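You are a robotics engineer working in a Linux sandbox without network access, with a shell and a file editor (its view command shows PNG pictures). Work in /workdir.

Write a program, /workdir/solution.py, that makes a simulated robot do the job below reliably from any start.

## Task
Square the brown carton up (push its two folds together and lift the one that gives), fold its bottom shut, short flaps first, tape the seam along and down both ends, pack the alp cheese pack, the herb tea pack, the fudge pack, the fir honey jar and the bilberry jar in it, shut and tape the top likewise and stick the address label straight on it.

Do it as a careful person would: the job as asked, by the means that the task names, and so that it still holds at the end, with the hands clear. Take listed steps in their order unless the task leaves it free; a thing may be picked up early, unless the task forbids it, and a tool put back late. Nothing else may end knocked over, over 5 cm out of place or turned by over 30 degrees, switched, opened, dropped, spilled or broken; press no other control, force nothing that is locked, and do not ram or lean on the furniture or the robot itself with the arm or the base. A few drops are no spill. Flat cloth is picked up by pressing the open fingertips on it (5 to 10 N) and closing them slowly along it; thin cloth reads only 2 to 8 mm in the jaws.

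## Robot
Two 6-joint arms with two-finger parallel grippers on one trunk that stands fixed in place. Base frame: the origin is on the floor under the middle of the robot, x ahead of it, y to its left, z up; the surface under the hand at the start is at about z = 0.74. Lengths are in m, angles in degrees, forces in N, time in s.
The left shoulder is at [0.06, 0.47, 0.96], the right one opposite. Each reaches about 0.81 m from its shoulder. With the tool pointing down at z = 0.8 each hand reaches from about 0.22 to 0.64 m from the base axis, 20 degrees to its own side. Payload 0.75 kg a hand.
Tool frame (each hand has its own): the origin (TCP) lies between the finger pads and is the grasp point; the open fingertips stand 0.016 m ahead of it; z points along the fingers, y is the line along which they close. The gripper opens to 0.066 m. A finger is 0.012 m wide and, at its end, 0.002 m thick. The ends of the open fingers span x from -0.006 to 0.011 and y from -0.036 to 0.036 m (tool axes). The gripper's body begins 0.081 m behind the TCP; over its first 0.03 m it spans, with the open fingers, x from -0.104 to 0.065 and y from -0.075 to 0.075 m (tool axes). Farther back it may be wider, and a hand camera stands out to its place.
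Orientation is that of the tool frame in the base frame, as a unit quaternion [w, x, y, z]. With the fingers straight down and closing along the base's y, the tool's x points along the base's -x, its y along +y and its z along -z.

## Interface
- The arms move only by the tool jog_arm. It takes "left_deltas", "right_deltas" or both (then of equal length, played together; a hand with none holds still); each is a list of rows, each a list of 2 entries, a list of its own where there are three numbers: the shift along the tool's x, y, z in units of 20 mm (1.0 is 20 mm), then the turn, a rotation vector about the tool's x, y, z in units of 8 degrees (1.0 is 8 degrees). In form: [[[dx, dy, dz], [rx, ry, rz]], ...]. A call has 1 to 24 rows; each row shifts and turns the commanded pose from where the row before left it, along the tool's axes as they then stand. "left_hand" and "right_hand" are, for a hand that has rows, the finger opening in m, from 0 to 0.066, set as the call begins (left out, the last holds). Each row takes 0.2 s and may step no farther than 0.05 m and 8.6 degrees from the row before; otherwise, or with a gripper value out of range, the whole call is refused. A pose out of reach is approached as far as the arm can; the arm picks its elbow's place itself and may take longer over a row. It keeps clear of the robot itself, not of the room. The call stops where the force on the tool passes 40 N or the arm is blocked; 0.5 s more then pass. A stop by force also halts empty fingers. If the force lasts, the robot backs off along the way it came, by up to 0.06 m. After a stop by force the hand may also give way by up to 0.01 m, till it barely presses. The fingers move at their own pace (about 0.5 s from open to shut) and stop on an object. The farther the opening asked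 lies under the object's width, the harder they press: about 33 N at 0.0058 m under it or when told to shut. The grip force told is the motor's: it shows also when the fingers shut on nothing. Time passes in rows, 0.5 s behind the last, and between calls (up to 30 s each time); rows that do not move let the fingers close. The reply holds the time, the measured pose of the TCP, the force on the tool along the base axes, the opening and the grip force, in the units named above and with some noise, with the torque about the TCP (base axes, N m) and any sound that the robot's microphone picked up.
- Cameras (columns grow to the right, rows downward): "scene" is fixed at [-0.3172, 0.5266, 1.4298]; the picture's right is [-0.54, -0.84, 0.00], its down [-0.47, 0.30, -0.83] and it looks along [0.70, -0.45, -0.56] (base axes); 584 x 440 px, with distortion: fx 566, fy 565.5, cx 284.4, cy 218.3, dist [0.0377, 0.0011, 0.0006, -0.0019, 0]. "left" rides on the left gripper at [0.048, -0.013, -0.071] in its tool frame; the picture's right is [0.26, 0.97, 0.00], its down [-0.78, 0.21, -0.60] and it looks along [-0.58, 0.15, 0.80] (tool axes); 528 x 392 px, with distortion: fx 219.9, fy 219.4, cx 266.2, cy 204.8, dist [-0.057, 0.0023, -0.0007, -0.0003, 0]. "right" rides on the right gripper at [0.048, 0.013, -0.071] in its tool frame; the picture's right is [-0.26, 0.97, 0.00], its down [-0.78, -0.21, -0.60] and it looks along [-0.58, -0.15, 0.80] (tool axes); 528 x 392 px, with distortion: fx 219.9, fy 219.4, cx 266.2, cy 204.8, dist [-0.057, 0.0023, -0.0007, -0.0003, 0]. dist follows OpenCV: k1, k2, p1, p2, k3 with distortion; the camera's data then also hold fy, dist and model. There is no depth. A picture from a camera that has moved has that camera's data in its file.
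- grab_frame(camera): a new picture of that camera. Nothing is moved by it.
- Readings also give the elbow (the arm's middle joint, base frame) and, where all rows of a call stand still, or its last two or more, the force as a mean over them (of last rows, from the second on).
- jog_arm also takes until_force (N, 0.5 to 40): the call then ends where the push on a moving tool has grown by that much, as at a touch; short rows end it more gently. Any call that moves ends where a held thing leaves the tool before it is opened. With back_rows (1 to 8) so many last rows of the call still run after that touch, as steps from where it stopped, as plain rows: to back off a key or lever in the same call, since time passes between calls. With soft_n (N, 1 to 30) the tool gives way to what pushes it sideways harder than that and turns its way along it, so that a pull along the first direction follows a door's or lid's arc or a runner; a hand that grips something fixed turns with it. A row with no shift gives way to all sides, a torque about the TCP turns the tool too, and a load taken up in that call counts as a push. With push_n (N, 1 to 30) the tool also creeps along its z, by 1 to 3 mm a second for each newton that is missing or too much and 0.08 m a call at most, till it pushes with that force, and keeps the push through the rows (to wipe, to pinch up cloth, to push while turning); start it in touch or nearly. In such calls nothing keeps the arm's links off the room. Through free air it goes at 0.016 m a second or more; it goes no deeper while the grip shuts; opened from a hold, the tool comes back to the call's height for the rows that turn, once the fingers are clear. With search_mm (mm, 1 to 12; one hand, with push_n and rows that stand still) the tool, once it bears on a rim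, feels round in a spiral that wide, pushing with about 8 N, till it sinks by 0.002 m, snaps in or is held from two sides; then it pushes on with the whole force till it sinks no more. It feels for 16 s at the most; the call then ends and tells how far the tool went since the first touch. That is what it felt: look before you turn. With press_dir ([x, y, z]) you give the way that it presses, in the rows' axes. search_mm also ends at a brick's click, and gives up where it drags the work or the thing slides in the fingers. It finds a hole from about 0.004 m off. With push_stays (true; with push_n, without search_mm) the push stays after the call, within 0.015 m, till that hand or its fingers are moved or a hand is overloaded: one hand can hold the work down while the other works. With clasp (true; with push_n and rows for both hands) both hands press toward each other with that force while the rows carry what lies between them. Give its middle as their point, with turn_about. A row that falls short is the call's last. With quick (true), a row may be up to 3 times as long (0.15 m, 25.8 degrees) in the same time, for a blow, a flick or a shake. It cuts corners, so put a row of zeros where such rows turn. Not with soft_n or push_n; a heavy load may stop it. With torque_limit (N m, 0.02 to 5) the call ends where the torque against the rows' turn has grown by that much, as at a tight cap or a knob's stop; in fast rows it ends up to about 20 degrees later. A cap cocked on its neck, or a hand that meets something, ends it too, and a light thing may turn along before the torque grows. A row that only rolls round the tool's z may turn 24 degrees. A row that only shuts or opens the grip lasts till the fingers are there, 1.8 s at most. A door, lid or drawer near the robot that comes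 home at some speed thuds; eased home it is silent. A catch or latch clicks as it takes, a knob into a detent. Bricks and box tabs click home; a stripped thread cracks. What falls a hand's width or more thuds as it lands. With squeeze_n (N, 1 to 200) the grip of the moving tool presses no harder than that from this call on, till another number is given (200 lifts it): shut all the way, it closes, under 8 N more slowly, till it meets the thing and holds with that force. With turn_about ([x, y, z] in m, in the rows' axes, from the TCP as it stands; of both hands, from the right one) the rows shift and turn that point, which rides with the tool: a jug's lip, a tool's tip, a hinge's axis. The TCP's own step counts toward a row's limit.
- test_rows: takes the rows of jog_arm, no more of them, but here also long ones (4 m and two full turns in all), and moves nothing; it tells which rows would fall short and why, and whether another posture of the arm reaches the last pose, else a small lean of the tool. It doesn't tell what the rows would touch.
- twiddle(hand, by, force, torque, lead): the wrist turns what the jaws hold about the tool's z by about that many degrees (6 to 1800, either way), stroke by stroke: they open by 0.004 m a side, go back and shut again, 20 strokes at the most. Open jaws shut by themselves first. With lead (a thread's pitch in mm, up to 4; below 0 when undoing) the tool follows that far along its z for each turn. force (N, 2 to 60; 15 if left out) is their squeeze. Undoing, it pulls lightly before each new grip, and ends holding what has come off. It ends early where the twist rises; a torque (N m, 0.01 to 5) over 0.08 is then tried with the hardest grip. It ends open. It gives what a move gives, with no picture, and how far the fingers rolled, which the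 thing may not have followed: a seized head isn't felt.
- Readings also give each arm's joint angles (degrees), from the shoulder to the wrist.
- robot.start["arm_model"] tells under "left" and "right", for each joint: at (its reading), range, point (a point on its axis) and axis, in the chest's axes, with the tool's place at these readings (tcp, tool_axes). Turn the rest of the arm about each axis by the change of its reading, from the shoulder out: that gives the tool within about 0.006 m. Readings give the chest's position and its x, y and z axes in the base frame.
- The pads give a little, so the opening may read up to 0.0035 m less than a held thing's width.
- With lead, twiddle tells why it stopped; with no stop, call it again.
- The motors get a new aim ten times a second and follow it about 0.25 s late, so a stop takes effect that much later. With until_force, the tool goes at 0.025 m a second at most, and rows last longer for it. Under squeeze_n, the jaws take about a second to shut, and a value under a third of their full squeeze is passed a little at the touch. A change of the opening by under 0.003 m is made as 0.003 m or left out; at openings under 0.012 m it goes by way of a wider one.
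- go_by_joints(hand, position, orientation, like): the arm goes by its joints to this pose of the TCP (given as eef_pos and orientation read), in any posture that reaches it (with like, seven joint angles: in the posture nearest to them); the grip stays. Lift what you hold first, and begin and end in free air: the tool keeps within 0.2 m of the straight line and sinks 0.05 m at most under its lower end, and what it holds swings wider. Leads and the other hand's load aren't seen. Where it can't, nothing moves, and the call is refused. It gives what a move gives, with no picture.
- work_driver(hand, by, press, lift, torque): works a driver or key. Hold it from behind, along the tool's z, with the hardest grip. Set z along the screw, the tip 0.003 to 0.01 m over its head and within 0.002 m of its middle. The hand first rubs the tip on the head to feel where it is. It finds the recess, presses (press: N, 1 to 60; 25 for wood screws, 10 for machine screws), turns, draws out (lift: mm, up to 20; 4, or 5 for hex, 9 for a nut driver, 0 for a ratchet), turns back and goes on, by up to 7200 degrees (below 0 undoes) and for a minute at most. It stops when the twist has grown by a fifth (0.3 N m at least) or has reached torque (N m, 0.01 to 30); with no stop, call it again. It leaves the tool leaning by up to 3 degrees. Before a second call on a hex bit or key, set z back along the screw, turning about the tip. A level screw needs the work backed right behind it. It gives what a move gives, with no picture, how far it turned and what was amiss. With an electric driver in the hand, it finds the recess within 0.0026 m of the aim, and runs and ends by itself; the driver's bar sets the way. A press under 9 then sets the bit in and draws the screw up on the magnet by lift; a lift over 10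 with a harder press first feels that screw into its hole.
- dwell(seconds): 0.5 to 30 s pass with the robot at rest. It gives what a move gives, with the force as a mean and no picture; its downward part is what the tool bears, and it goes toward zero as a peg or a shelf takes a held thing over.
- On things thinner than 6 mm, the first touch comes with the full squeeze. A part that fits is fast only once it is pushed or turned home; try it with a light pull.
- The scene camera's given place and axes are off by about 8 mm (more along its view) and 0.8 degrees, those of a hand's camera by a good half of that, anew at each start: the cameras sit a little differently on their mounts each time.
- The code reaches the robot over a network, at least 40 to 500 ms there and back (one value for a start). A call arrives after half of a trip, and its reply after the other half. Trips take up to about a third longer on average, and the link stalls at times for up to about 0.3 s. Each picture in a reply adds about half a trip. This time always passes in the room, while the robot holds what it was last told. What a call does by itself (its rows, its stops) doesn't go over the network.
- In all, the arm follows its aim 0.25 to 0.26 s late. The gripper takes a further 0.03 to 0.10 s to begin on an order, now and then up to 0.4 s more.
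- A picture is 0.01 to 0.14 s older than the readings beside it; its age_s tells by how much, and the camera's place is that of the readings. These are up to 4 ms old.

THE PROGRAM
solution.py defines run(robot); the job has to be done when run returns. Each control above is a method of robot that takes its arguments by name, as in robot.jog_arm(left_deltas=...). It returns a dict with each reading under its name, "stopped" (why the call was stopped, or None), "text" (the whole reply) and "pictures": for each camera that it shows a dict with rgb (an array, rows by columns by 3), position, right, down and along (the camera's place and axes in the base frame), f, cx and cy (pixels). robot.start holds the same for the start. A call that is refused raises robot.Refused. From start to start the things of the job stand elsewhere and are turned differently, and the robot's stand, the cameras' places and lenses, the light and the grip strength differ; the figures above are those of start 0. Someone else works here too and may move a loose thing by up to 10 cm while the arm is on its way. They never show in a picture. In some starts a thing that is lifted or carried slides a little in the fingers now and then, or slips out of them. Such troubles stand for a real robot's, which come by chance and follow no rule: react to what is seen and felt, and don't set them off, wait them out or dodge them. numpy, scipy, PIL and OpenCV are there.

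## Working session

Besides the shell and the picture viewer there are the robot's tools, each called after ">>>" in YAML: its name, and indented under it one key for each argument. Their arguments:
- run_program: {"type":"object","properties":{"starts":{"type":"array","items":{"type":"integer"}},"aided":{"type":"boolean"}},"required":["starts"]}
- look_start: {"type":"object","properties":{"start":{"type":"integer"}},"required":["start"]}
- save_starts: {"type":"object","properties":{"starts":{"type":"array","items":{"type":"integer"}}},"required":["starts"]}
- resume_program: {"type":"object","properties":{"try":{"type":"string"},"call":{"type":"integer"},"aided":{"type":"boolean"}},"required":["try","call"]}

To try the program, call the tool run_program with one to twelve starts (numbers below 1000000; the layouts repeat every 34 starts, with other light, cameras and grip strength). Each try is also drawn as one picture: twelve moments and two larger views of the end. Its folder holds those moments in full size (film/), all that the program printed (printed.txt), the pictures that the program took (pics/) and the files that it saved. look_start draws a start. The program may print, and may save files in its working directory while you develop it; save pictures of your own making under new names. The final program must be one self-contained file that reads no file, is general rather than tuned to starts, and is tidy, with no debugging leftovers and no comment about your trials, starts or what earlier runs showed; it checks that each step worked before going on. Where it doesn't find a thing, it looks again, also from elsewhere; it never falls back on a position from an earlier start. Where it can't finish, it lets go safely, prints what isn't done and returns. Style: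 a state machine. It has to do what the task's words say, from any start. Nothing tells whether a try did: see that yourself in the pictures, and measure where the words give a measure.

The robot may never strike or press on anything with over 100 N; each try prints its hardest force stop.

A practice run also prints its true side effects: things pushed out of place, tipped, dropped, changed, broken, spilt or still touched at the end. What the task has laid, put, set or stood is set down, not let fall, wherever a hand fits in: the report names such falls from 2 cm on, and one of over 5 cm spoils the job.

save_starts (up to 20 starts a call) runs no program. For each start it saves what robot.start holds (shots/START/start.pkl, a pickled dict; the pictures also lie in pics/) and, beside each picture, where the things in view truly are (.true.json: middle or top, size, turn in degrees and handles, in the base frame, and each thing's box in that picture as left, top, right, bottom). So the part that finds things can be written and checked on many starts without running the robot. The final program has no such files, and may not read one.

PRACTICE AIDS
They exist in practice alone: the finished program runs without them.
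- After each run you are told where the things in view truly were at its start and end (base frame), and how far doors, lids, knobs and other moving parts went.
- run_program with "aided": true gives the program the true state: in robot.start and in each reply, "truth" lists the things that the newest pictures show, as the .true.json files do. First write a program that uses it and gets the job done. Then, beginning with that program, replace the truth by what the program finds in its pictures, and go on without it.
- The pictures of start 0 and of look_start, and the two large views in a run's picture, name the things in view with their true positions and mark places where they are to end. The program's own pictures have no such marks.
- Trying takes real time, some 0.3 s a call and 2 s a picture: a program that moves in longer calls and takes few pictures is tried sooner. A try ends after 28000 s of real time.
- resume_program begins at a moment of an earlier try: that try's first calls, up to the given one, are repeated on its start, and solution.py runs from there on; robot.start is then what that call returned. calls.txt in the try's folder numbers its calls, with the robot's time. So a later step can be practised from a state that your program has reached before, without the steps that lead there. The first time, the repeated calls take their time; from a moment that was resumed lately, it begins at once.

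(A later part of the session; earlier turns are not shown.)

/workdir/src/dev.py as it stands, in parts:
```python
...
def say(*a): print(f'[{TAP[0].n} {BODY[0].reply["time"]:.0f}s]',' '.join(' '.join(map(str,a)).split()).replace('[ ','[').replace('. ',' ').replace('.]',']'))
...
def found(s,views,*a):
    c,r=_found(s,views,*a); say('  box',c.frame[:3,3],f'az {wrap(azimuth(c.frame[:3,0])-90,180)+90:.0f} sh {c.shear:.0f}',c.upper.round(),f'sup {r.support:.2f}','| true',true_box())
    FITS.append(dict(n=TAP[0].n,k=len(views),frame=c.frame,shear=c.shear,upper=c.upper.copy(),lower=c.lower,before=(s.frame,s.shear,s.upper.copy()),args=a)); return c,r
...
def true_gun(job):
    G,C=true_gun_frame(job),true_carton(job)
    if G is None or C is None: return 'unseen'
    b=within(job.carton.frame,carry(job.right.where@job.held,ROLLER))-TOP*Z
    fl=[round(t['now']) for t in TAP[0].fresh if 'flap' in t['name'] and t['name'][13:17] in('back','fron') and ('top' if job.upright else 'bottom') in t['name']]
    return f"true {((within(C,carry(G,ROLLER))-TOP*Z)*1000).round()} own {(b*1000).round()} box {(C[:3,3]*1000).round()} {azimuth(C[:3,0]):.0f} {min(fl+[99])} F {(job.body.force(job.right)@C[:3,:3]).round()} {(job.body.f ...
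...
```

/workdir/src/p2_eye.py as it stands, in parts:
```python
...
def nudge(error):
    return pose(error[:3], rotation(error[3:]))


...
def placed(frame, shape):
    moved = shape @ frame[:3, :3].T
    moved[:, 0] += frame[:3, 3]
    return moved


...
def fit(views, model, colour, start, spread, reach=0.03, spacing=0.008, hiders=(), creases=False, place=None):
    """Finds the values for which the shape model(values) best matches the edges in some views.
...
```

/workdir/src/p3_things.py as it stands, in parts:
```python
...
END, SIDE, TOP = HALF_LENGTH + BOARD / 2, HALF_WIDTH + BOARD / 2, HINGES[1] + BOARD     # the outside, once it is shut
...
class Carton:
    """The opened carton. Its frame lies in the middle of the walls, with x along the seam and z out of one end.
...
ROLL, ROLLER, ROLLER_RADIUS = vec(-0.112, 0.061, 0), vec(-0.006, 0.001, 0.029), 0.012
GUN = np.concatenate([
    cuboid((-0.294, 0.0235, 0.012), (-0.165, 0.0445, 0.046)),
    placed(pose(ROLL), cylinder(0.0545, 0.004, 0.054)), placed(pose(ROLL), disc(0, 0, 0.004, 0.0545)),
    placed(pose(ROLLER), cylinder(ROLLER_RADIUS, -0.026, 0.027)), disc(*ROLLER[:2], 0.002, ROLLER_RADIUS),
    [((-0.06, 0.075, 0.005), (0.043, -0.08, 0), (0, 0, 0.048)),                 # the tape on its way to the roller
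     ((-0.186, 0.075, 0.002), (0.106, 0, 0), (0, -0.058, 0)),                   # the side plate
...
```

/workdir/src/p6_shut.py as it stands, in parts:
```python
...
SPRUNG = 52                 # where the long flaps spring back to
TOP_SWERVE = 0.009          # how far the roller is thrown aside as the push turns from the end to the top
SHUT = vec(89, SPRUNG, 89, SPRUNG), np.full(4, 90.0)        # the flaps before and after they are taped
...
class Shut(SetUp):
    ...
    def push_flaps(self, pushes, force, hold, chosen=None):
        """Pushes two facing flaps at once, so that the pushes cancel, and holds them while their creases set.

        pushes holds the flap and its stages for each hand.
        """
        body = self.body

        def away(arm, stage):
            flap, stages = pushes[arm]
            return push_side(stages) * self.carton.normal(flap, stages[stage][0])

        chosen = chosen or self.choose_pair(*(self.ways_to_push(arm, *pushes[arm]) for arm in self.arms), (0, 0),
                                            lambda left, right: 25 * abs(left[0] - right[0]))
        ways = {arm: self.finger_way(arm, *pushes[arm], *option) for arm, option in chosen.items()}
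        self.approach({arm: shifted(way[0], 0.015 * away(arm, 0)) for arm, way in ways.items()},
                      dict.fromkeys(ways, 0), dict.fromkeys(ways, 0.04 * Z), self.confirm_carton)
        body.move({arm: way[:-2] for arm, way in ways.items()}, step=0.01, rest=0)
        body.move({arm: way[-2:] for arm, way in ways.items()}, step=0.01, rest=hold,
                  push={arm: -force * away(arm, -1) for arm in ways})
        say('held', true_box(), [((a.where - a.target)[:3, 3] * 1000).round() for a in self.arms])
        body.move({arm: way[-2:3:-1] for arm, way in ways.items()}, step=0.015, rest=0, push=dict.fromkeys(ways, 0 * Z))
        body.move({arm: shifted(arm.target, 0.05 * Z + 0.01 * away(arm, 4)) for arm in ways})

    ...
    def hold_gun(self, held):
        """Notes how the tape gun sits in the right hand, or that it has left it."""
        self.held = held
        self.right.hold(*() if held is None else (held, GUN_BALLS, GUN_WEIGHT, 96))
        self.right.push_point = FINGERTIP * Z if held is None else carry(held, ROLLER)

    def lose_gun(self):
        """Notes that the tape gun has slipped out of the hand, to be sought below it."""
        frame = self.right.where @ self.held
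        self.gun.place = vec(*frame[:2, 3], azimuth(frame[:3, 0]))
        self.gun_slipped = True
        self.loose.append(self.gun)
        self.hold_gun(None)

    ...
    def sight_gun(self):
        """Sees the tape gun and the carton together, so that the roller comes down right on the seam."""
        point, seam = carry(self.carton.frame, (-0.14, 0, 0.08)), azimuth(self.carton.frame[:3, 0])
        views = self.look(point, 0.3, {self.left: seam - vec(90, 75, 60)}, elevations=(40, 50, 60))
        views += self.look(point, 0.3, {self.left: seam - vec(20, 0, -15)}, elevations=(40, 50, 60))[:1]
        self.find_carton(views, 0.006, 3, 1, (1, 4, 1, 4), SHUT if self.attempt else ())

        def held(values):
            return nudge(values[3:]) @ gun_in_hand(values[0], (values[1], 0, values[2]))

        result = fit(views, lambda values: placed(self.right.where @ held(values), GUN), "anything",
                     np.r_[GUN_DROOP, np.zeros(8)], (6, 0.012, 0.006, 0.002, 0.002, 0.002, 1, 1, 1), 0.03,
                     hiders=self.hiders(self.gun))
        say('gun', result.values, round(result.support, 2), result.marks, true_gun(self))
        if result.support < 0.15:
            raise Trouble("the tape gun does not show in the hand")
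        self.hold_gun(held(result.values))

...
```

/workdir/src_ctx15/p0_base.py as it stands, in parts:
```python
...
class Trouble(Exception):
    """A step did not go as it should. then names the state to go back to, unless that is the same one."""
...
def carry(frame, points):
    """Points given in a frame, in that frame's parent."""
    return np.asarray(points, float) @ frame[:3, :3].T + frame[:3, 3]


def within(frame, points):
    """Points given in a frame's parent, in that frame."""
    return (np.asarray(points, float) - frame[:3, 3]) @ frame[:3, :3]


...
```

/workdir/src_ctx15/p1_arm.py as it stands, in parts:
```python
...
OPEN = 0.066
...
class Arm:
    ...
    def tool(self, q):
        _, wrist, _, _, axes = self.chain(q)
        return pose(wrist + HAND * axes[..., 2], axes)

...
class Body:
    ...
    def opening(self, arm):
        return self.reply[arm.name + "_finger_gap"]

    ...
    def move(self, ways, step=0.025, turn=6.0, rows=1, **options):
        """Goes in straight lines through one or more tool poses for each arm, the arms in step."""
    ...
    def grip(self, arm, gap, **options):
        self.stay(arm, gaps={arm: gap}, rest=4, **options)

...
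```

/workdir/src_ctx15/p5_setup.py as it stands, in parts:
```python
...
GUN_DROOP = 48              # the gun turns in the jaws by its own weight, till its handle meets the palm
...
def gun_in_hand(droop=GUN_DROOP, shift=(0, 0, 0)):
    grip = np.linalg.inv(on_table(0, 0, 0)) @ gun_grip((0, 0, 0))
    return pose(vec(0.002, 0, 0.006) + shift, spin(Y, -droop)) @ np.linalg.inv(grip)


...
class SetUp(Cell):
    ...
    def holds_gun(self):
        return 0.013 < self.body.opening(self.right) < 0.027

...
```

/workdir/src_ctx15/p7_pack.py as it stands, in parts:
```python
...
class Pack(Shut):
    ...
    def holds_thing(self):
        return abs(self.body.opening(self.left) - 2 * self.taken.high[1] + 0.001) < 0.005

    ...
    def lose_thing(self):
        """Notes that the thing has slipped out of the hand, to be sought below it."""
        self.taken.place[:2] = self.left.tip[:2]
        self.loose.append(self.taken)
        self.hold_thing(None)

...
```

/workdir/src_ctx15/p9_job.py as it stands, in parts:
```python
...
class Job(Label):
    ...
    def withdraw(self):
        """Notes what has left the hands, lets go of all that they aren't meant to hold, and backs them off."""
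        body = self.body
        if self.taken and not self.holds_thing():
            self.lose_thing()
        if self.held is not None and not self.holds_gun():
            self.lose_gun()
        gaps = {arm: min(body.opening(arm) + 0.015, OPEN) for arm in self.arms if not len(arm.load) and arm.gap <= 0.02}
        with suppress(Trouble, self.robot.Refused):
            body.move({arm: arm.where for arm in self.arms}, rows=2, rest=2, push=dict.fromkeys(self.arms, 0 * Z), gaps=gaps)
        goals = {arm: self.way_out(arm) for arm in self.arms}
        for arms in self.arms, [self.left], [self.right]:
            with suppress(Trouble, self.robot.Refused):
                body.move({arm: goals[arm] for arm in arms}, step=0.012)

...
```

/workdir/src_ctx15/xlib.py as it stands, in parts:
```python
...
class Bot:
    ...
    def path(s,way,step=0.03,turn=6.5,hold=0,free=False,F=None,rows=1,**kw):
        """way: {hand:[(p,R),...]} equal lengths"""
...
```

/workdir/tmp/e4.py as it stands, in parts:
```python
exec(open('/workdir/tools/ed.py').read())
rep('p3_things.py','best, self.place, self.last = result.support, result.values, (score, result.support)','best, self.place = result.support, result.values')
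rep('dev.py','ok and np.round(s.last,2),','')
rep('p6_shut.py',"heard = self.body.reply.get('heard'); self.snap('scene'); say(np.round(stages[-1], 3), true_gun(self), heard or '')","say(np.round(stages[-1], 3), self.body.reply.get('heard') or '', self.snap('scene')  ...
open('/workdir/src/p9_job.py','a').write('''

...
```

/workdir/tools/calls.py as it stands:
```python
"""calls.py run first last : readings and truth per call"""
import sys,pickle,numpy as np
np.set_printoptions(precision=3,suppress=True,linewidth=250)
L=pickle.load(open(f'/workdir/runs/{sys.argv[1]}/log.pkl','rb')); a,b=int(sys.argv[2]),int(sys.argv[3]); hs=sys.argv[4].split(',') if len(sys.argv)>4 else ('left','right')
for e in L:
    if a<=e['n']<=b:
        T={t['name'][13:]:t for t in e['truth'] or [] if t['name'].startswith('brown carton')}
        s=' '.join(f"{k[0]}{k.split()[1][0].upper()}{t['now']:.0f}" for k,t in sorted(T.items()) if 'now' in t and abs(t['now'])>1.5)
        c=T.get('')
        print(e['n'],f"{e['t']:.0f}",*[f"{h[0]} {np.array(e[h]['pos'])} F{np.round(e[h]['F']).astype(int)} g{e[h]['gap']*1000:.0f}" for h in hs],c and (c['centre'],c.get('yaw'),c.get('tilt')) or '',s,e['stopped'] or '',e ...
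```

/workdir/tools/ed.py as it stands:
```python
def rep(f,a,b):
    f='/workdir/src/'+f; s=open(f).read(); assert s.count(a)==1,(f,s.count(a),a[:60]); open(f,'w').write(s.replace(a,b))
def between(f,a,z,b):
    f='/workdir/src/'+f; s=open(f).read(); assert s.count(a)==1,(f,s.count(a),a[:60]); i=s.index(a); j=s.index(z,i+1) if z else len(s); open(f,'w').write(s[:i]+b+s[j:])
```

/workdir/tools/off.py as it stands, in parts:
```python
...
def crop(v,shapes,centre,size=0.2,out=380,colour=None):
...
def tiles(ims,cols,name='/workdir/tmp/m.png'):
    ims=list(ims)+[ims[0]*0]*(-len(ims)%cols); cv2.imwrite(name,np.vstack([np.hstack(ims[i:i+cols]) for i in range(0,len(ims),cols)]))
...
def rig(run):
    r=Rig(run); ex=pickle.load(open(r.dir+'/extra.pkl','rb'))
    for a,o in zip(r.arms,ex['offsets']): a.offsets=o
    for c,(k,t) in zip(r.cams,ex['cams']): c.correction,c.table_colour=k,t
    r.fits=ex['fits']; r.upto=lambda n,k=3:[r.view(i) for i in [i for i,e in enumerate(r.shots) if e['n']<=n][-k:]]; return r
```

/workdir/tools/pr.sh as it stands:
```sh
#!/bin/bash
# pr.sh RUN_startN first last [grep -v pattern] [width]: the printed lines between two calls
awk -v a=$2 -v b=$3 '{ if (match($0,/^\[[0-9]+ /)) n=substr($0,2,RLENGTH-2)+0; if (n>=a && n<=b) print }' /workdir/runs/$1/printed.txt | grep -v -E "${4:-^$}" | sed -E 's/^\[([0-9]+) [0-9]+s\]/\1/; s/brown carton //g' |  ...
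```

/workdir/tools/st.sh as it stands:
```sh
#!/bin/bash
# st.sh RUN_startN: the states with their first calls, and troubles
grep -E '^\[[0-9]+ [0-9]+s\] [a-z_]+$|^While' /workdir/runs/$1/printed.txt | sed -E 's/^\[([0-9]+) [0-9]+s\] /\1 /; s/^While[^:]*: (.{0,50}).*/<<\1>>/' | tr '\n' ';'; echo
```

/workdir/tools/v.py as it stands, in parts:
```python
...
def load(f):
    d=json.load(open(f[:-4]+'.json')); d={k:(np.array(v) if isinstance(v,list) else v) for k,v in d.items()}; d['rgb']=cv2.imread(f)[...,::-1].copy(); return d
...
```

```bash
cd /workdir; bash tools/pr.sh 073_start0 720 776 'confirm' 190; python3 tools/calls.py 073_start0 728 741 right | cut -c1-90; cat > tmp/a.py <<'EOF'
exec(open('/workdir/tools/off.py').read())
import sys
ims=[]
for run,n in [(a.split(':')[0],int(a.split(':')[1])) for a in sys.argv[1:]]:
    r=rig(run); V=r.upto(n,4); print([(v.n,v.camera.name) for v in V])
    H=r.arms[1].tool(r.arms[1].read+r.arms[1].offsets); G=H@gun_in_hand()
    ims+=[crop(v,[placed(G,GUN)],carry(G,(-0.1,0.03,0.03)),0.22,400) for v in V[:3]]
tiles(ims,3)
EOF
python3 tmp/a.py 073_start0:745 073_start14:225
```

```text
720 box [0.358 -0.012 0.798] az 154 sh 90 [88 51 88 51] sup 0.87 | true [0.361 -0.012 0.797] az 154 up 1.00 bB90 bT51 bW91 fT50 lT88 lW89 rB90 rT88 rW89
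720 flaps [87.999 52 88.286 50 ]
720 box [0.358 -0.012 0.798] az 154 sh 90 [88 51 88 51] sup 0.87 | true [0.361 -0.012 0.797] az 154 up 1.00 bB90 bT51 bW91 fT50 lT88 lW89 rB90 rT88 rW89
720 place_for_taping
724 box [0.358 -0.012 0.798] az 154 sh 90 [89 52 89 51] sup 0.85 | true [0.361 -0.012 0.797] az 154 up 1.00 bB90 bT51 bW91 fT50 lT88 lW89 rB90 rT88 rW89
724 box [0.359 -0.011 0.798] az 154 sh 90 [90 94 90 93] sup 0.72 | true [0.361 -0.012 0.797] az 154 up 1.00 bB90 bT51 bW91 fT50 lT88 lW89 rB90 rT88 rW89
724 taping costs 0.45 0.01
724 fetch_gun
727 thing tape gun [0.711 -0.497 -12.868] ([0.577, -0.415, 0.769], -13.0)
738 tape
745 box [0.358 -0.013 0.798] az 154 sh 91 [89 52 89 51] sup 0.86 | true [0.361 -0.012 0.797] az 154 up 1.00 bB90 bT51 bW91 fT50 lT88 lW89 rB90 rT88 rW89
745 gun [45.737 -0.009 0.001 -0 0 0 -0.165 0.059 0.222] 0.08 487 true [-178 -46 1] own [-177 -8 -8] box [360 -12 797] 154 50 F [1 3 -6] [-5 1 0]
While trying to tape the seam: the tape gun does not show in the hand.
745 TROUBLE [('tape', 2059), ('sight_gun', 2016)]
749 tape
756 box [0.358 -0.013 0.798] az 154 sh 91 [89 52 89 51] sup 0.85 | true [0.361 -0.012 0.797] az 154 up 1.00 bB90 bT51 bW91 fT50 lT88 lW89 rB90 rT88 rW89
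756 box [0.358 -0.012 0.798] az 154 sh 91 [90 90 90 90] sup 0.73 | true [0.361 -0.012 0.797] az 154 up 1.00 bB90 bT51 bW91 fT50 lT88 lW89 rB90 rT88 rW89
756 gun [48.764 -0.009 0.001 -0 0 0 -0.261 -0.026 0.125] 0.06 460 true [-178 -37 -15] own [-175 1 -22] box [360 -12 797] 154 50 F [-0 1 -3] [-5 2 -1]
While trying to tape the seam: the tape gun does not show in the hand.
756 TROUBLE [('tape', 2059), ('sight_gun', 2016)]
760 tape
767 box [0.358 -0.013 0.798] az 154 sh 91 [89 52 89 51] sup 0.85 | true [0.361 -0.012 0.797] az 154 up 1.00 bB90 bT51 bW91 fT50 lT88 lW89 rB90 rT88 rW89
767 box [0.358 -0.012 0.798] az 154 sh 91 [90 90 90 89] sup 0.73 | true [0.361 -0.012 0.797] az 154 up 1.00 bB90 bT51 bW91 fT50 lT88 lW89 rB90 rT88 rW89
767 gun [47.286 -0.015 0.009 -0 -0.001 0.001 -0.084 0.046 -0.018] 0.17 517 true [-176 -40 -17] own [-175 -2 -24] box [360 -12 797] 154 50 F [1 2 -3] [-4 1 -1]
774 [-0.148 -0.058 -3 ] true [-147 -24 -63] own [-145 -0 -68] box [360 -12 797] 154 90 F [-4 -6 -5] [-6 4 12]
728 1112 r [ 0.527 -0.42   0.852] F[-5  0  1] g55 ([0.398, 0.066, 0.797], -26.0, 90) bB90 
732 1114 r [ 0.524 -0.425  0.851] F[ 7  0 -2] g55 ([0.398, 0.066, 0.797], -26.0, 90) bB90 
733 1115 r [ 0.526 -0.422  0.857] F[ 2  0 -2] g55 ([0.398, 0.066, 0.797], -26.0, 90) bB90 
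734 1117 r [ 0.528 -0.421  0.768] F[ 1 -1  2] g55 ([0.398, 0.066, 0.797], -26.0, 90) bB90 
735 1118 r [ 0.528 -0.422  0.768] F[-1 -1  4] g22 ([0.398, 0.066, 0.797], -26.0, 90) bB90 
736 1122 r [ 0.58  -0.431  0.928] F[-8  0 -4] g22 ([0.398, 0.066, 0.797], -26.0, 90) bB90 
737 1125 r [ 0.576 -0.433  1.023] F[-5  0 -6] g22 ([0.398, 0.066, 0.797], -26.0, 90) bB90 
738 1129 r [ 0.413 -0.332  1.063] F[ 3  0 -4] g22 ([0.398, 0.066, 0.797], -26.0, 90) bB90 
739 1132 r [ 0.546 -0.102  1.044] F[-6 -4 -6] g22 ([0.398, 0.066, 0.797], -26.0, 90) bB90 
740 1137 r [ 0.546 -0.101  1.045] F[-4 -2 -4] g22 ([0.398, 0.066, 0.797], -26.0, 90) bB90 
[(741, 'left'), (742, 'scene'), (744, 'left'), (745, 'scene')]
[(221, 'left'), (222, 'scene'), (224, 'left'), (225, 'scene')]
```

View /workdir/tmp/m.png

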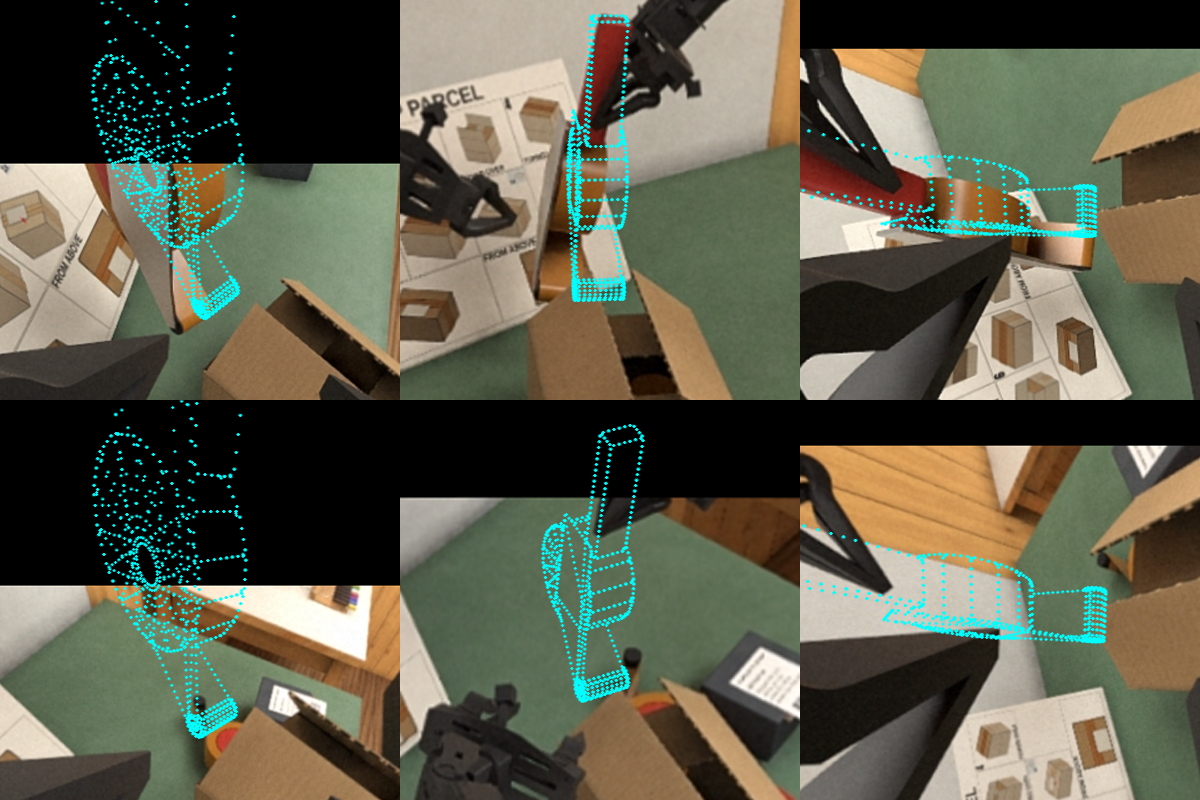

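```bash
cd /workdir; python3 tools/calls.py 073_start14 210 219 right | sed -E 's/\(\[.*(rW[0-9]+|90\))//' | cut -c1-230;  python3 tools/calls.py 073_start20 614 622 right | sed -E 's/\(\[.*(rW[0-9]+|90\))//' | cut -c1-230; bash tools/pr.sh 073_start14 226 262 'confirm|box \[0' 150;  bash tools/st.sh 073_start20 | grep -o '5[0-9][0-9] fold_long.*'; python3 tools/calls.py 073_start1 451 458 left | sed -E 's/\(\[.*(rW[0-9]+|90\))//' | cut -c1-200
```

```text
210 375 r [ 0.384 -0.236  0.772] F[ 0  9 10] g53   
211 377 r [ 0.383 -0.242  0.766] F[1 3 8] g22   
212 380 r [ 0.427 -0.238  0.894] F[-1  0 -2] g22  stopped in row 11 (right hand): the held thing left the tool; the commanded pose is now the measured one 
213 382 r [ 0.43  -0.237  0.896] F[ 0  0 -1] g0   
214 384 r [ 0.431 -0.237  0.983] F[ 0  0 -3] g0   
215 385 r [ 0.431 -0.237  0.983] F[ 0  0 -3] g0   
216 386 r [ 0.431 -0.237  0.984] F[ 0  0 -2] g0   
217 389 r [ 0.439 -0.24   1.024] F[-4 -3 -2] g0   
218 394 r [ 0.425 -0.326  1.063] F[ 0  0 -2] g0   
219 396 r [ 0.523 -0.118  1.131] F[-6 -3 -2] g0   
614 1190 r [ 0.4   -0.248  0.766] F[0 1 2] g54   
615 1192 r [ 0.399 -0.248  0.765] F[0 0 6] g22   
616 1194 r [ 0.42  -0.242  0.835] F[-1  0 -3] g5  stopped in row 7 (right hand): the held thing left the tool; the commanded pose is now the measured one 
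617 1196 r [ 0.421 -0.242  0.836] F[ 0 -1  0] g20   
618 1198 r [ 0.419 -0.243  0.912] F[-1  0 -3] g20   
619 1200 r [ 0.419 -0.243  0.913] F[ 1  0 -2] g20   
620 1201 r [ 0.42  -0.243  0.913] F[ 1  0 -3] g20   
621 1205 r [ 0.383 -0.232  0.946] F[ 4  2 -1] g66   
229 tape
229 fetch_gun
232 thing tape gun False ([0.44, -0.23, 0.769], -6.0)
239 thing tape gun False ([0.44, -0.23, 0.769], -6.0)
245 thing tape gun [0.575 -0.302 -6.962] ([0.44, -0.23, 0.769], -6.0)
249 thing tape gun [0.574 -0.303 -6.991] ([0.44, -0.23, 0.769], -6.0)
261 tape
547 fold_long_flaps;588 place_for_taping;606 fetch_gun;<<the arm stopped: stopped in row 7 (right hand): th>>;620 fetch_gun;641 tape;716 return_gun;<<the arm stopped: stopped in row 24 (right hand): t>>;723 return_gun;729 check_tape;739 peel_label;754 stick_label;774 press_label;823 rest;824 end;
451 830 l [0.385 0.486 0.788] F[ 0 -2  2] g66   
452 833 l [0.384 0.486 0.787] F[-1  1  4] g50   
453 834 l [0.384 0.486 0.787] F[-2  0  4] g50   
454 837 l [0.387 0.486 0.84 ] F[-1  1  1] g20  stopped in row 5 (left hand): the held thing left the tool; the commanded pose is now the measured one 
455 838 l [0.388 0.486 0.84 ] F[-1  0  1] g34   
456 841 l [0.382 0.474 0.917] F[ 0  0 -3] g34   
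457 842 l [0.382 0.473 0.917] F[ 2  0 -2] g34   
458 843 l [0.382 0.473 0.918] F[ 1  0 -2] g34   
```

```bash
cd /workdir; cat > tmp/g1.py <<'EOF'
exec(open('/workdir/tools/off.py').read())
import re
from multiprocessing import Pool
cv2.setNumThreads(1)
def work(run):
    r=rig(run); out=[]
    for m in re.finditer(r'^\[(\d+) \d+s\] gun .*? true \[([-\d. ]+)\]',open(r.dir+'/printed.txt').read(),re.M):
        n=int(m[1]); true=np.array(m[2].split(),float); f=[f for f in r.fits if f['n']<=n][-1]; c=Carton(f['frame'],f['shear'],f['upper'],f['lower'])
        if c.upper[1]>80 and len([g for g in r.fits if g['n']==f['n']])>1: c=[Carton(g['frame'],g['shear'],g['upper'],g['lower']) for g in r.fits if g['n']==f['n']][0]
        V=r.upto(n,4)[:3]; H=r.arms[1].tool(r.arms[1].read+r.arms[1].offsets)
        held=lambda v:nudge(v[3:])@gun_in_hand(v[0],(v[1],0,v[2]))
        row=f'{run[1:3]}_{run[9:]} {n}'
        for cr in False,True:
            R=[fit(V,lambda v:placed(H@held(v),GUN),'anything',np.r_[d,np.zeros(8)],(6,0.012,0.006,0.002,0.002,0.002,1,1,1),0.03,hiders=c.shape,creases=cr) for d in (48,39,57,66)]
            b=max(R,key=lambda x:x.support); e=lambda x:true-1000*(within(c.frame,carry(H@held(x.values),ROLLER))-TOP*Z)
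            row+=f" | {R[0].support:.2f} y{e(R[0])[1]:3.0f} best {b.support:.2f} d{b.values[0]:.0f} {e(b).round().astype(int)}"
        out.append(row)
    return out
runs=[os.path.basename(d) for d in sorted(glob.glob('/workdir/runs/07[13]_*'))]
with Pool(2) as p: print(*sum(p.map(work,runs,1),[]),sep='\n')
EOF
export OMP_NUM_THREADS=1 OPENBLAS_NUM_THREADS=1; time python3 tmp/g1.py | sed -E 's/ +/ /g; s/\[ /[/g'
```

```text
71_13 176 | 0.74 y 0 best 0.74 d51 [-3 0 6] | 0.91 y -2 best 0.91 d51 [-2 -2 8]
71_13 574 | 0.66 y -0 best 0.67 d48 [-3 -1 6] | 0.87 y -2 best 0.87 d48 [-2 -2 8]
71_16 229 | 0.65 y 3 best 0.65 d52 [-1 3 7] | 0.92 y 2 best 0.94 d52 [-1 2 7]
71_16 290 | 0.63 y 3 best 0.63 d52 [-2 3 7] | 0.92 y 1 best 0.92 d52 [-2 1 9]
71_16 336 | 0.64 y 1 best 0.65 d56 [-2 1 7] | 0.91 y -0 best 0.91 d55 [-2 0 8]
71_16 413 | 0.63 y -0 best 0.64 d51 [-1 0 8] | 0.88 y -1 best 0.88 d51 [-1 0 8]
71_16 840 | 0.80 y 3 best 0.80 d53 [-1 3 5] | 0.89 y 1 best 0.92 d53 [0 2 7]
71_20 252 | 0.80 y 2 best 0.80 d47 [-2 2 7] | 0.90 y 1 best 0.90 d47 [-2 1 7]
71_20 357 | 0.52 y 4 best 0.52 d48 [-2 4 4] | 0.87 y 3 best 0.87 d48 [-1 3 6]
71_27 310 | 0.39 y 3 best 0.40 d48 [-1 2 7] | 0.76 y 1 best 0.76 d48 [0 1 9]
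71_27 719 | 0.46 y -1 best 0.46 d50 [0 -1 7] | 0.89 y -2 best 0.89 d50 [0 -2 8]
71_3 214 | 0.71 y -2 best 0.71 d49 [1 -2 7] | 0.91 y -3 best 0.91 d49 [1 -3 9]
71_3 612 | 0.75 y 5 best 0.76 d49 [-1 4 3] | 0.91 y 3 best 0.91 d49 [-1 3 5]
71_7 237 | 0.73 y 2 best 0.76 d50 [-3 1 6] | 0.87 y 0 best 0.87 d50 [-2 0 7]
71_7 319 | 0.62 y 5 best 0.63 d52 [-4 5 3] | 0.88 y 3 best 0.88 d51 [-3 3 5]
71_7 404 | 0.57 y 5 best 0.57 d54 [-4 5 2] | 0.87 y 3 best 0.87 d53 [-4 3 4]
73_0 244 | 0.56 y 1 best 0.56 d47 [0 1 5] | 0.94 y 0 best 0.94 d47 [0 0 6]
73_0 357 | 0.47 y 1 best 0.47 d47 [-2 0 7] | 0.92 y 0 best 0.92 d48 [-3 0 7]
73_0 745 | 0.08 y-39 best 0.38 d59 [-1 3 4] | 0.21 y-34 best 0.70 d59 [-1 3 5]
73_0 756 | 0.06 y-29 best 0.43 d58 [-3 3 3] | 0.19 y-30 best 0.81 d59 [-2 2 4]
73_0 767 | 0.17 y-23 best 0.44 d58 [-1 2 4] | 0.27 y-25 best 0.79 d59 [-1 2 4]
73_0 876 | 0.54 y 5 best 0.56 d48 [-1 4 5] | 0.92 y 3 best 0.92 d49 [0 3 6]
73_1 187 | 0.81 y -1 best 0.81 d51 [-3 0 5] | 0.89 y -3 best 0.92 d51 [-2 -2 7]
73_1 632 | 0.80 y 2 best 0.80 d49 [-3 2 5] | 0.89 y -0 best 0.89 d49 [-3 0 6]
73_14 268 | 0.51 y -2 best 0.51 d35 [-3 -11 5] | 0.54 y 4 best 0.80 d38 [-3 -12 6]
73_14 381 | 0.71 y 3 best 0.71 d50 [-3 3 5] | 0.89 y 0 best 0.91 d50 [-3 1 7]
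73_14 772 | 0.84 y 0 best 0.84 d49 [-2 0 5] | 0.89 y -2 best 0.90 d49 [-2 0 6]
73_19 264 | 0.50 y 0 best 0.50 d50 [-2 0 8] | 0.91 y -2 best 0.91 d50 [-1 -2 10]
73_20 201 | 0.48 y -1 best 0.48 d49 [-3 -1 3] | 0.83 y -3 best 0.83 d48 [-2 -3 4]
73_20 648 | 0.68 y -1 best 0.68 d48 [-2 -1 4] | 0.95 y -2 best 0.95 d48 [-2 -2 5]
73_27 272 | 0.32 y-12 best 0.32 d46 [-2 -12 7] | 0.71 y-10 best 0.71 d46 [0 -10 11]
73_27 679 | 0.37 y 1 best 0.37 d48 [-3 1 6] | 0.80 y 0 best 0.80 d49 [-2 0 6]
73_5 317 | 0.44 y -2 best 0.45 d52 [-2 -2 7] | 0.86 y -4 best 0.86 d51 [-1 -4 7]
73_6 213 | 0.74 y -0 best 0.74 d47 [-4 0 5] | 0.92 y -1 best 0.92 d47 [-4 -1 6]
73_6 321 | 0.71 y 3 best 0.74 d48 [-3 0 4] | 0.91 y -0 best 0.91 d48 [-3 0 5]
73_6 709 | 0.72 y 1 best 0.73 d47 [-2 1 3] | 0.86 y -0 best 0.86 d47 [-2 0 4]
73_7 274 | 0.59 y -1 best 0.59 d47 [-4 -1 4] | 0.87 y -2 best 0.87 d47 [-4 -2 5]
73_7 404 | 0.65 y -0 best 0.65 d46 [-1 -1 7] | 0.80 y -2 best 0.82 d47 [-1 -2 8]
73_7 516 | 0.59 y 2 best 0.59 d48 [-2 2 4] | 0.76 y 0 best 0.76 d48 [-2 0 5]
73_7 641 | 0.65 y -0 best 0.65 d49 [0 -2 7] | 0.83 y -2 best 0.84 d50 [0 0 6]
73_7 1063 | 0.78 y 1 best 0.78 d49 [-1 1 4] | 0.81 y -0 best 0.81 d49 [-1 0 5]
73_8 275 | 0.39 y 0 best 0.39 d48 [-2 0 5] | 0.85 y -0 best 0.85 d48 [-1 0 7]
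73_9 241 | 0.71 y -2 best 0.73 d49 [0 -1 7] | 0.80 y -2 best 0.80 d48 [0 -2 8]
73_9 649 | 0.79 y 2 best 0.79 d50 [-1 2 6] | 0.83 y 1 best 0.84 d50 [-2 2 6]
73_9 777 | 0.77 y 1 best 0.77 d49 [0 1 5] | 0.87 y -0 best 0.87 d49 [1 0 6]
73_9 905 | 0.77 y 3 best 0.79 d49 [-3 3 4] | 0.89 y 1 best 0.89 d49 [-2 1 6]
73_9 1031 | 0.72 y 1 best 0.72 d52 [-1 1 5] | 0.89 y -1 best 0.89 d51 [0 -1 7]
real	0m35.697s
user	1m4.073s
sys	0m0.566s
```

```bash
cd /workdir; cat > tmp/e.py <<'EOF'
exec(open('/workdir/tools/ed.py').read())
between('p6_shut.py','        result = fit(views, lambda values: placed(self.right.where @ held','        self.hold_gun(held(result','''        fits = [fit(views, lambda values: placed(self.right.where @ held(values), GUN), "anything",
                    np.r_[GUN_DROOP + more, np.zeros(8)], (6, 0.012, 0.006, 0.002, 0.002, 0.002, 1, 1, 1), 0.03,
                    hiders=self.hiders(self.gun), creases=True) for more in (0, -9, 9, 18)]
        result = max(fits, key=lambda found: found.support)
        say('gun', result.values, round(result.support, 2), result.marks, true_gun(self))
        if result.support < 0.5:
            raise Trouble("the tape gun does not show in the hand", then="return_gun" if self.attempt else None)
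''')
rep('p6_shut.py','TOP_SWERVE = 0.009 ','TOP_SWERVE = 0.008 ')
between('p9_job.py','        body = self.body\n        if self.taken and','        goals = {arm: self.way_out','''        body = self.body
        with suppress(Trouble, self.robot.Refused):
            body.move({arm: arm.where for arm in self.arms}, rows=2, rest=3, push=dict.fromkeys(self.arms, 0 * Z))
        if self.taken and not self.holds_thing():
            self.lose_thing()
        if self.held is not None and not self.holds_gun():
            self.lose_gun()
        for arm in self.arms:
            if not len(arm.load) and arm.gap <= 0.02:
                with suppress(Trouble, self.robot.Refused):
                    body.grip(arm, min(body.opening(arm) + 0.015, OPEN))
''')
EOF
python3 tmp/e.py; bash tools/st.sh 073_start19;  bash tools/pr.sh 073_start19 150 330 'confirm|box \[0|dict_v|held|flaps' 170 | head -40
```

```text
0 survey;37 gather;37 make_room;61 square;94 true_up;98 stand_up;117 fold_short_flaps;154 fold_long_flaps;172 place_for_taping;192 fetch_gun;<<the right arm has no way to get there.>>;202 fetch_gun;<<the arm stopped: stopped in row 4 (right hand): th>>;216 fetch_gun;<<the arm stopped: stopped in row 5 (right hand): th>>;230 fetch_gun;257 tape;<<the carton has got out of the tape gun's reach.>>;268 return_gun;274 check_tape;<<there is not enough tape on the far end.>>;288 place_for_taping;305 fetch_gun;<<the arm stopped: stopped in row 5 (right hand): th>>;319 give_up;321 end;
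172 place_for_taping
176 taping costs 21.49 0.0
185 slack -0.0041 [0.341 -0.04 0.882] az 153 up -1.00 bB49 bW92 fB49 lB89 lW88 rB89 rW88
192 fetch_gun
195 thing tape gun False ([0.54, -0.19, 0.769], 24.0)
While trying to take up the tape gun: the right arm has no way to get there.
198 TROUBLE [('fetch_gun', 1958), ('find_gun', 1525), ('find_thing', 1316)]
202 fetch_gun
205 thing tape gun [0.704 -0.182 22.921] ([0.54, -0.19, 0.769], 24.0)
While trying to take up the tape gun: the arm stopped: stopped in row 4 (right hand): the force on the tool passed its limit at 48 N (the readings are from after the stop
212 TROUBLE [('fetch_gun', 1960), ('shift_gun', 1533), ('take_gun', 1541)]
216 fetch_gun
219 thing tape gun [0.705 -0.172 24.721] ([0.54, -0.19, 0.769], 24.0)
While trying to take up the tape gun: the arm stopped: stopped in row 5 (right hand): the force on the tool passed its limit at 43 N (the readings are from after the stop
226 TROUBLE [('fetch_gun', 1960), ('shift_gun', 1533), ('take_gun', 1541)]
230 fetch_gun
233 thing tape gun [0.705 -0.173 24.486] ([0.54, -0.19, 0.769], 24.0)
247 thing tape gun [0.702 -0.24 8.721] ([0.54, -0.216, 0.769], 8.0)
257 tape
264 gun [50.336 -0 -0.001 -0 0 -0 0.137 -0.065 0.563] 0.5 447 true [-205 4 -2] own [-205 11 -11] box [406 -40 881] 138 46 F [-3 -4 -2] [1 -0 -3]
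While trying to tape the seam: the carton has got out of the tape gun's reach.
264 TROUBLE [('tape', 2061)]
268 return_gun
274 check_tape
284 far end [1 3 2 2]
While trying to check the tape: there is not enough tape on the far end.
284 TROUBLE [('check_tape', 1993)]
288 place_for_taping
292 taping costs 65.35 0.34
298 slack -0.0058 [0.41 -0.043 0.881] az 139 up -1.00 bB49 bW92 fB46 lB89 lW88 rB89 rW88
305 fetch_gun
308 thing tape gun [0.715 -0.24 8.623] ([0.55, -0.215, 0.769], 8.0)
While trying to take up the tape gun: the arm stopped: stopped in row 5 (right hand): the force on the tool passed its limit at 45 N (the readings are from after the stop
315 TROUBLE [('fetch_gun', 1961), ('take_gun', 1541), ('approach', 1337)]
319 give_up
Giving up at the carton's bottom, with 0 of 5 goods packed. Not done: take up the tape gun, and all that follows it.
321 end
calls 321 real 739s cpu 48s
                                                                                                                                                                          
```

View /workdir/runs/073_start19/film.png

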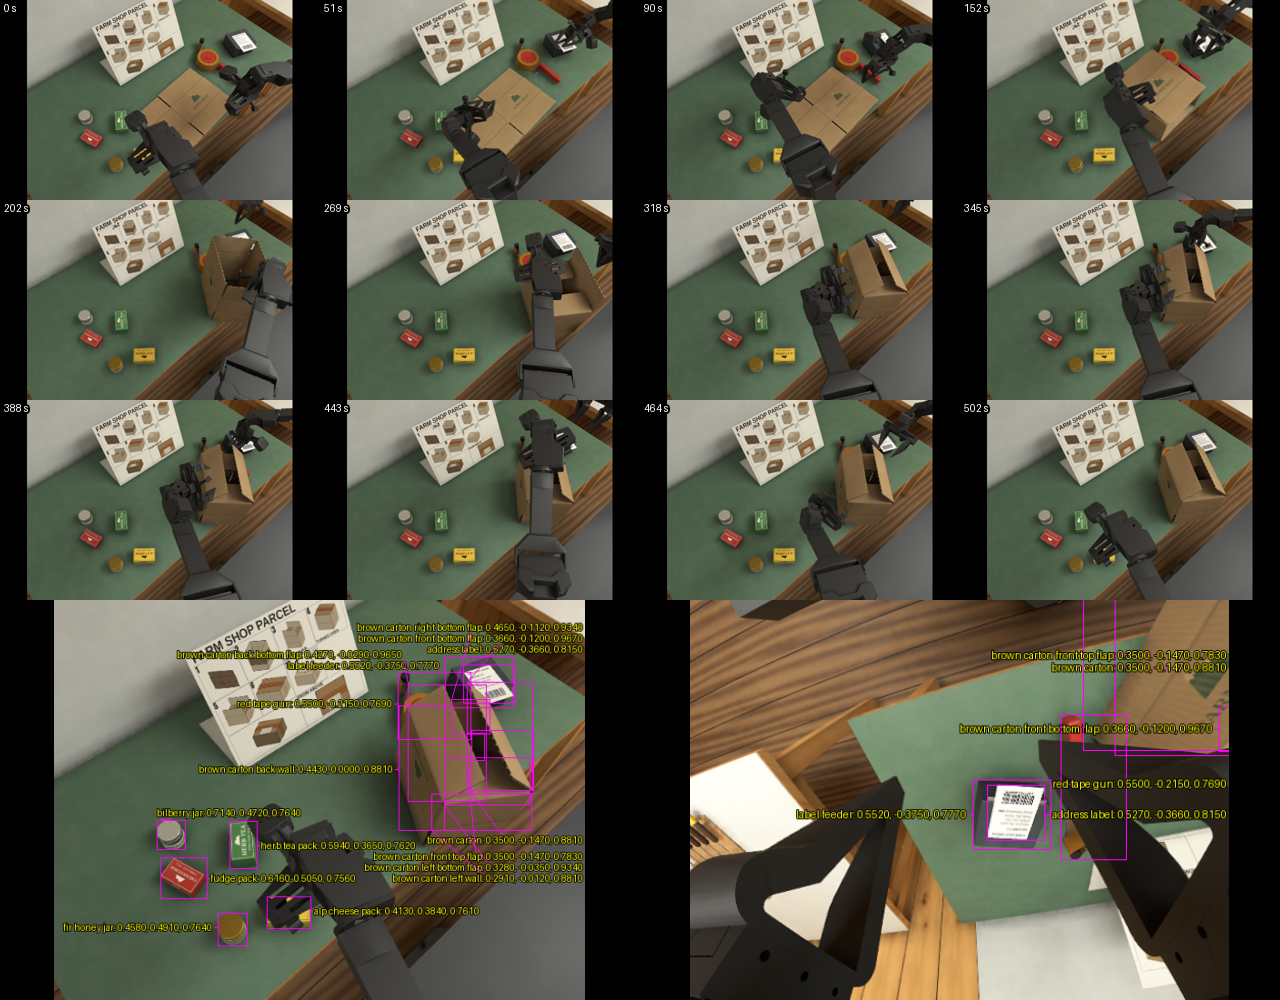

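```bash
cd /workdir; bash tools/pr.sh 073_start19 36 192 'dict_v|held|flaps|ahead|press|lag|confirm carton' 150 | grep -v -E 'box \[' ; cat > tools/track.py <<'EOF'
"""track.py run name : where a thing truly was whenever that changed"""
import sys,pickle,numpy as np
L=pickle.load(open(f'/workdir/runs/{sys.argv[1]}/log.pkl','rb'))+pickle.load(open(f'/workdir/runs/{sys.argv[1]}/shots.pkl','rb')); last=None; out=[]
a,b=map(int,sys.argv[3:5]) if len(sys.argv)>3 else (0,9999)
for e in sorted(L,key=lambda e:e['n']):
    for t in e['truth'] or []:
        if t['name']==sys.argv[2] and a<=e['n']<=b:
            now=np.r_[t['centre'],t.get('yaw',0)/1000]
            if last is None or np.abs(now-last).max()>0.004: out.append(f"{e['n']}:{(now*1000).round().astype(int).tolist()}{' t%d'%t['tilt'] if t.get('tilt') else ''}".replace(', ',' ')); last=now
print(*out[:40])
EOF
python3 tools/track.py 073_start19 'red tape gun' 0 240;  python3 tools/track.py 073_start19 'brown carton' 110 240; python3 tools/calls.py 073_start19 206 212 right | cut -c1-100; python3 tools/calls.py 073_start19 309 315 right | cut -c1-100;  bash tools/st.sh 073_start5
```

```text
37 gather
37 make_room
40 thing tape gun [0.707 -0.225 0.717] ([0.55, -0.18, 0.769], -1.0)
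44 flat [0.466 0.112 5.262] 0.74
61 flat [0.466 0.096 5.558] 0.73
61 square
72 table [0 0 -0] [0 0 -0.001]
94 true_up
98 stand_up
172 place_for_taping
176 taping costs 21.49 0.0
185 slack -0.0041 [0.341 -0.04 0.882] az 153 up -1.00 bB49 bW92 fB49 lB89 lW88 rB89 rW88
192 fetch_gun
2:[550 -180 769 -1] 193:[540 -190 769 24]
110:[332 -148 922 -35] t92 111:[320 -136 881 -36] t90 129:[313 -133 881 -38] t88 130:[291 -107 881 -36] t89 131:[292 -111 881 -36] t90 146:[293 -110 881 -30] t90 185:[298 -116 881 -27] t90 186:[356 -173 882 -30] t90 187:[354 -168 881 -32] t90 206:[346 -131 881 -40] t90 212:[348 -126 881 -40] t90 220:[344 -114 881 -41] t90 224:[343 -109 881 -41] t90 226:[350 -101 881 -41] t90
206 329 r [ 0.507 -0.232  0.863] F[7 0 4] g54 ([0.346, -0.131, 0.881], -40.0, 90) bB49 lB89 rB89 rW8
210 330 r [ 0.504 -0.231  0.862] F[ 5 -3 15] g54 ([0.345, -0.13, 0.881], -40.0, 90) bB49 fB49 lB89 r
211 331 r [ 0.504 -0.231  0.862] F[ 7 -2 22] g54 ([0.345, -0.13, 0.881], -40.0, 90) bB49 fB49 lB89 r
212 332 r [ 0.51  -0.224  0.861] F[-1 -1  5] g54 ([0.348, -0.126, 0.881], -40.0, 90) bB49 fB49 fT-3 
309 483 r [ 0.51  -0.239  0.86 ] F[-5 -3  0] g55 ([0.347, -0.148, 0.881], -30.0, 90) bB49 fB46 fT2 l
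313 485 r [ 0.509 -0.238  0.859] F[ 7  4 10] g55 ([0.347, -0.148, 0.881], -30.0, 90) bB49 fB46 fT2 l
314 486 r [ 0.509 -0.24   0.859] F[ 6  5 11] g55 ([0.346, -0.15, 0.881], -30.0, 90) bB49 fB46 fT3 lB
315 487 r [ 0.521 -0.235  0.856] F[-1  0  4] g55 ([0.353, -0.148, 0.885], -30.0, 90) bB49 fB46 lB89 
0 survey;<<the herb tea pack was not found.>>;41 survey;<<the herb tea pack was not found.>>;82 survey;119 gather;119 make_room;156 square;187 true_up;191 stand_up;211 fold_short_flaps;247 fold_long_flaps;266 place_for_taping;285 fetch_gun;<<the arm stopped: stopped in row 7 (right hand): th>>;297 fetch_gun;310 tape;376 return_gun;382 check_tape;392 turn_over;415 align;438 splay;464 pick;475 put;495 pick;519 put;538 pick;<<the fudge pack has been moved.>>;567 pick;587 put;<<the fudge pack does not go down into its slot.>>;603 put;620 pick;632 put;652 pick;<<the bilberry jar was not found.>>;671 pick;<<the bilberry jar was not found.>>;690 pick;<<the bilberry jar was not found.>>;709 pick;<<the bilberry jar was not found.>>;728 give_up;730 end;
```

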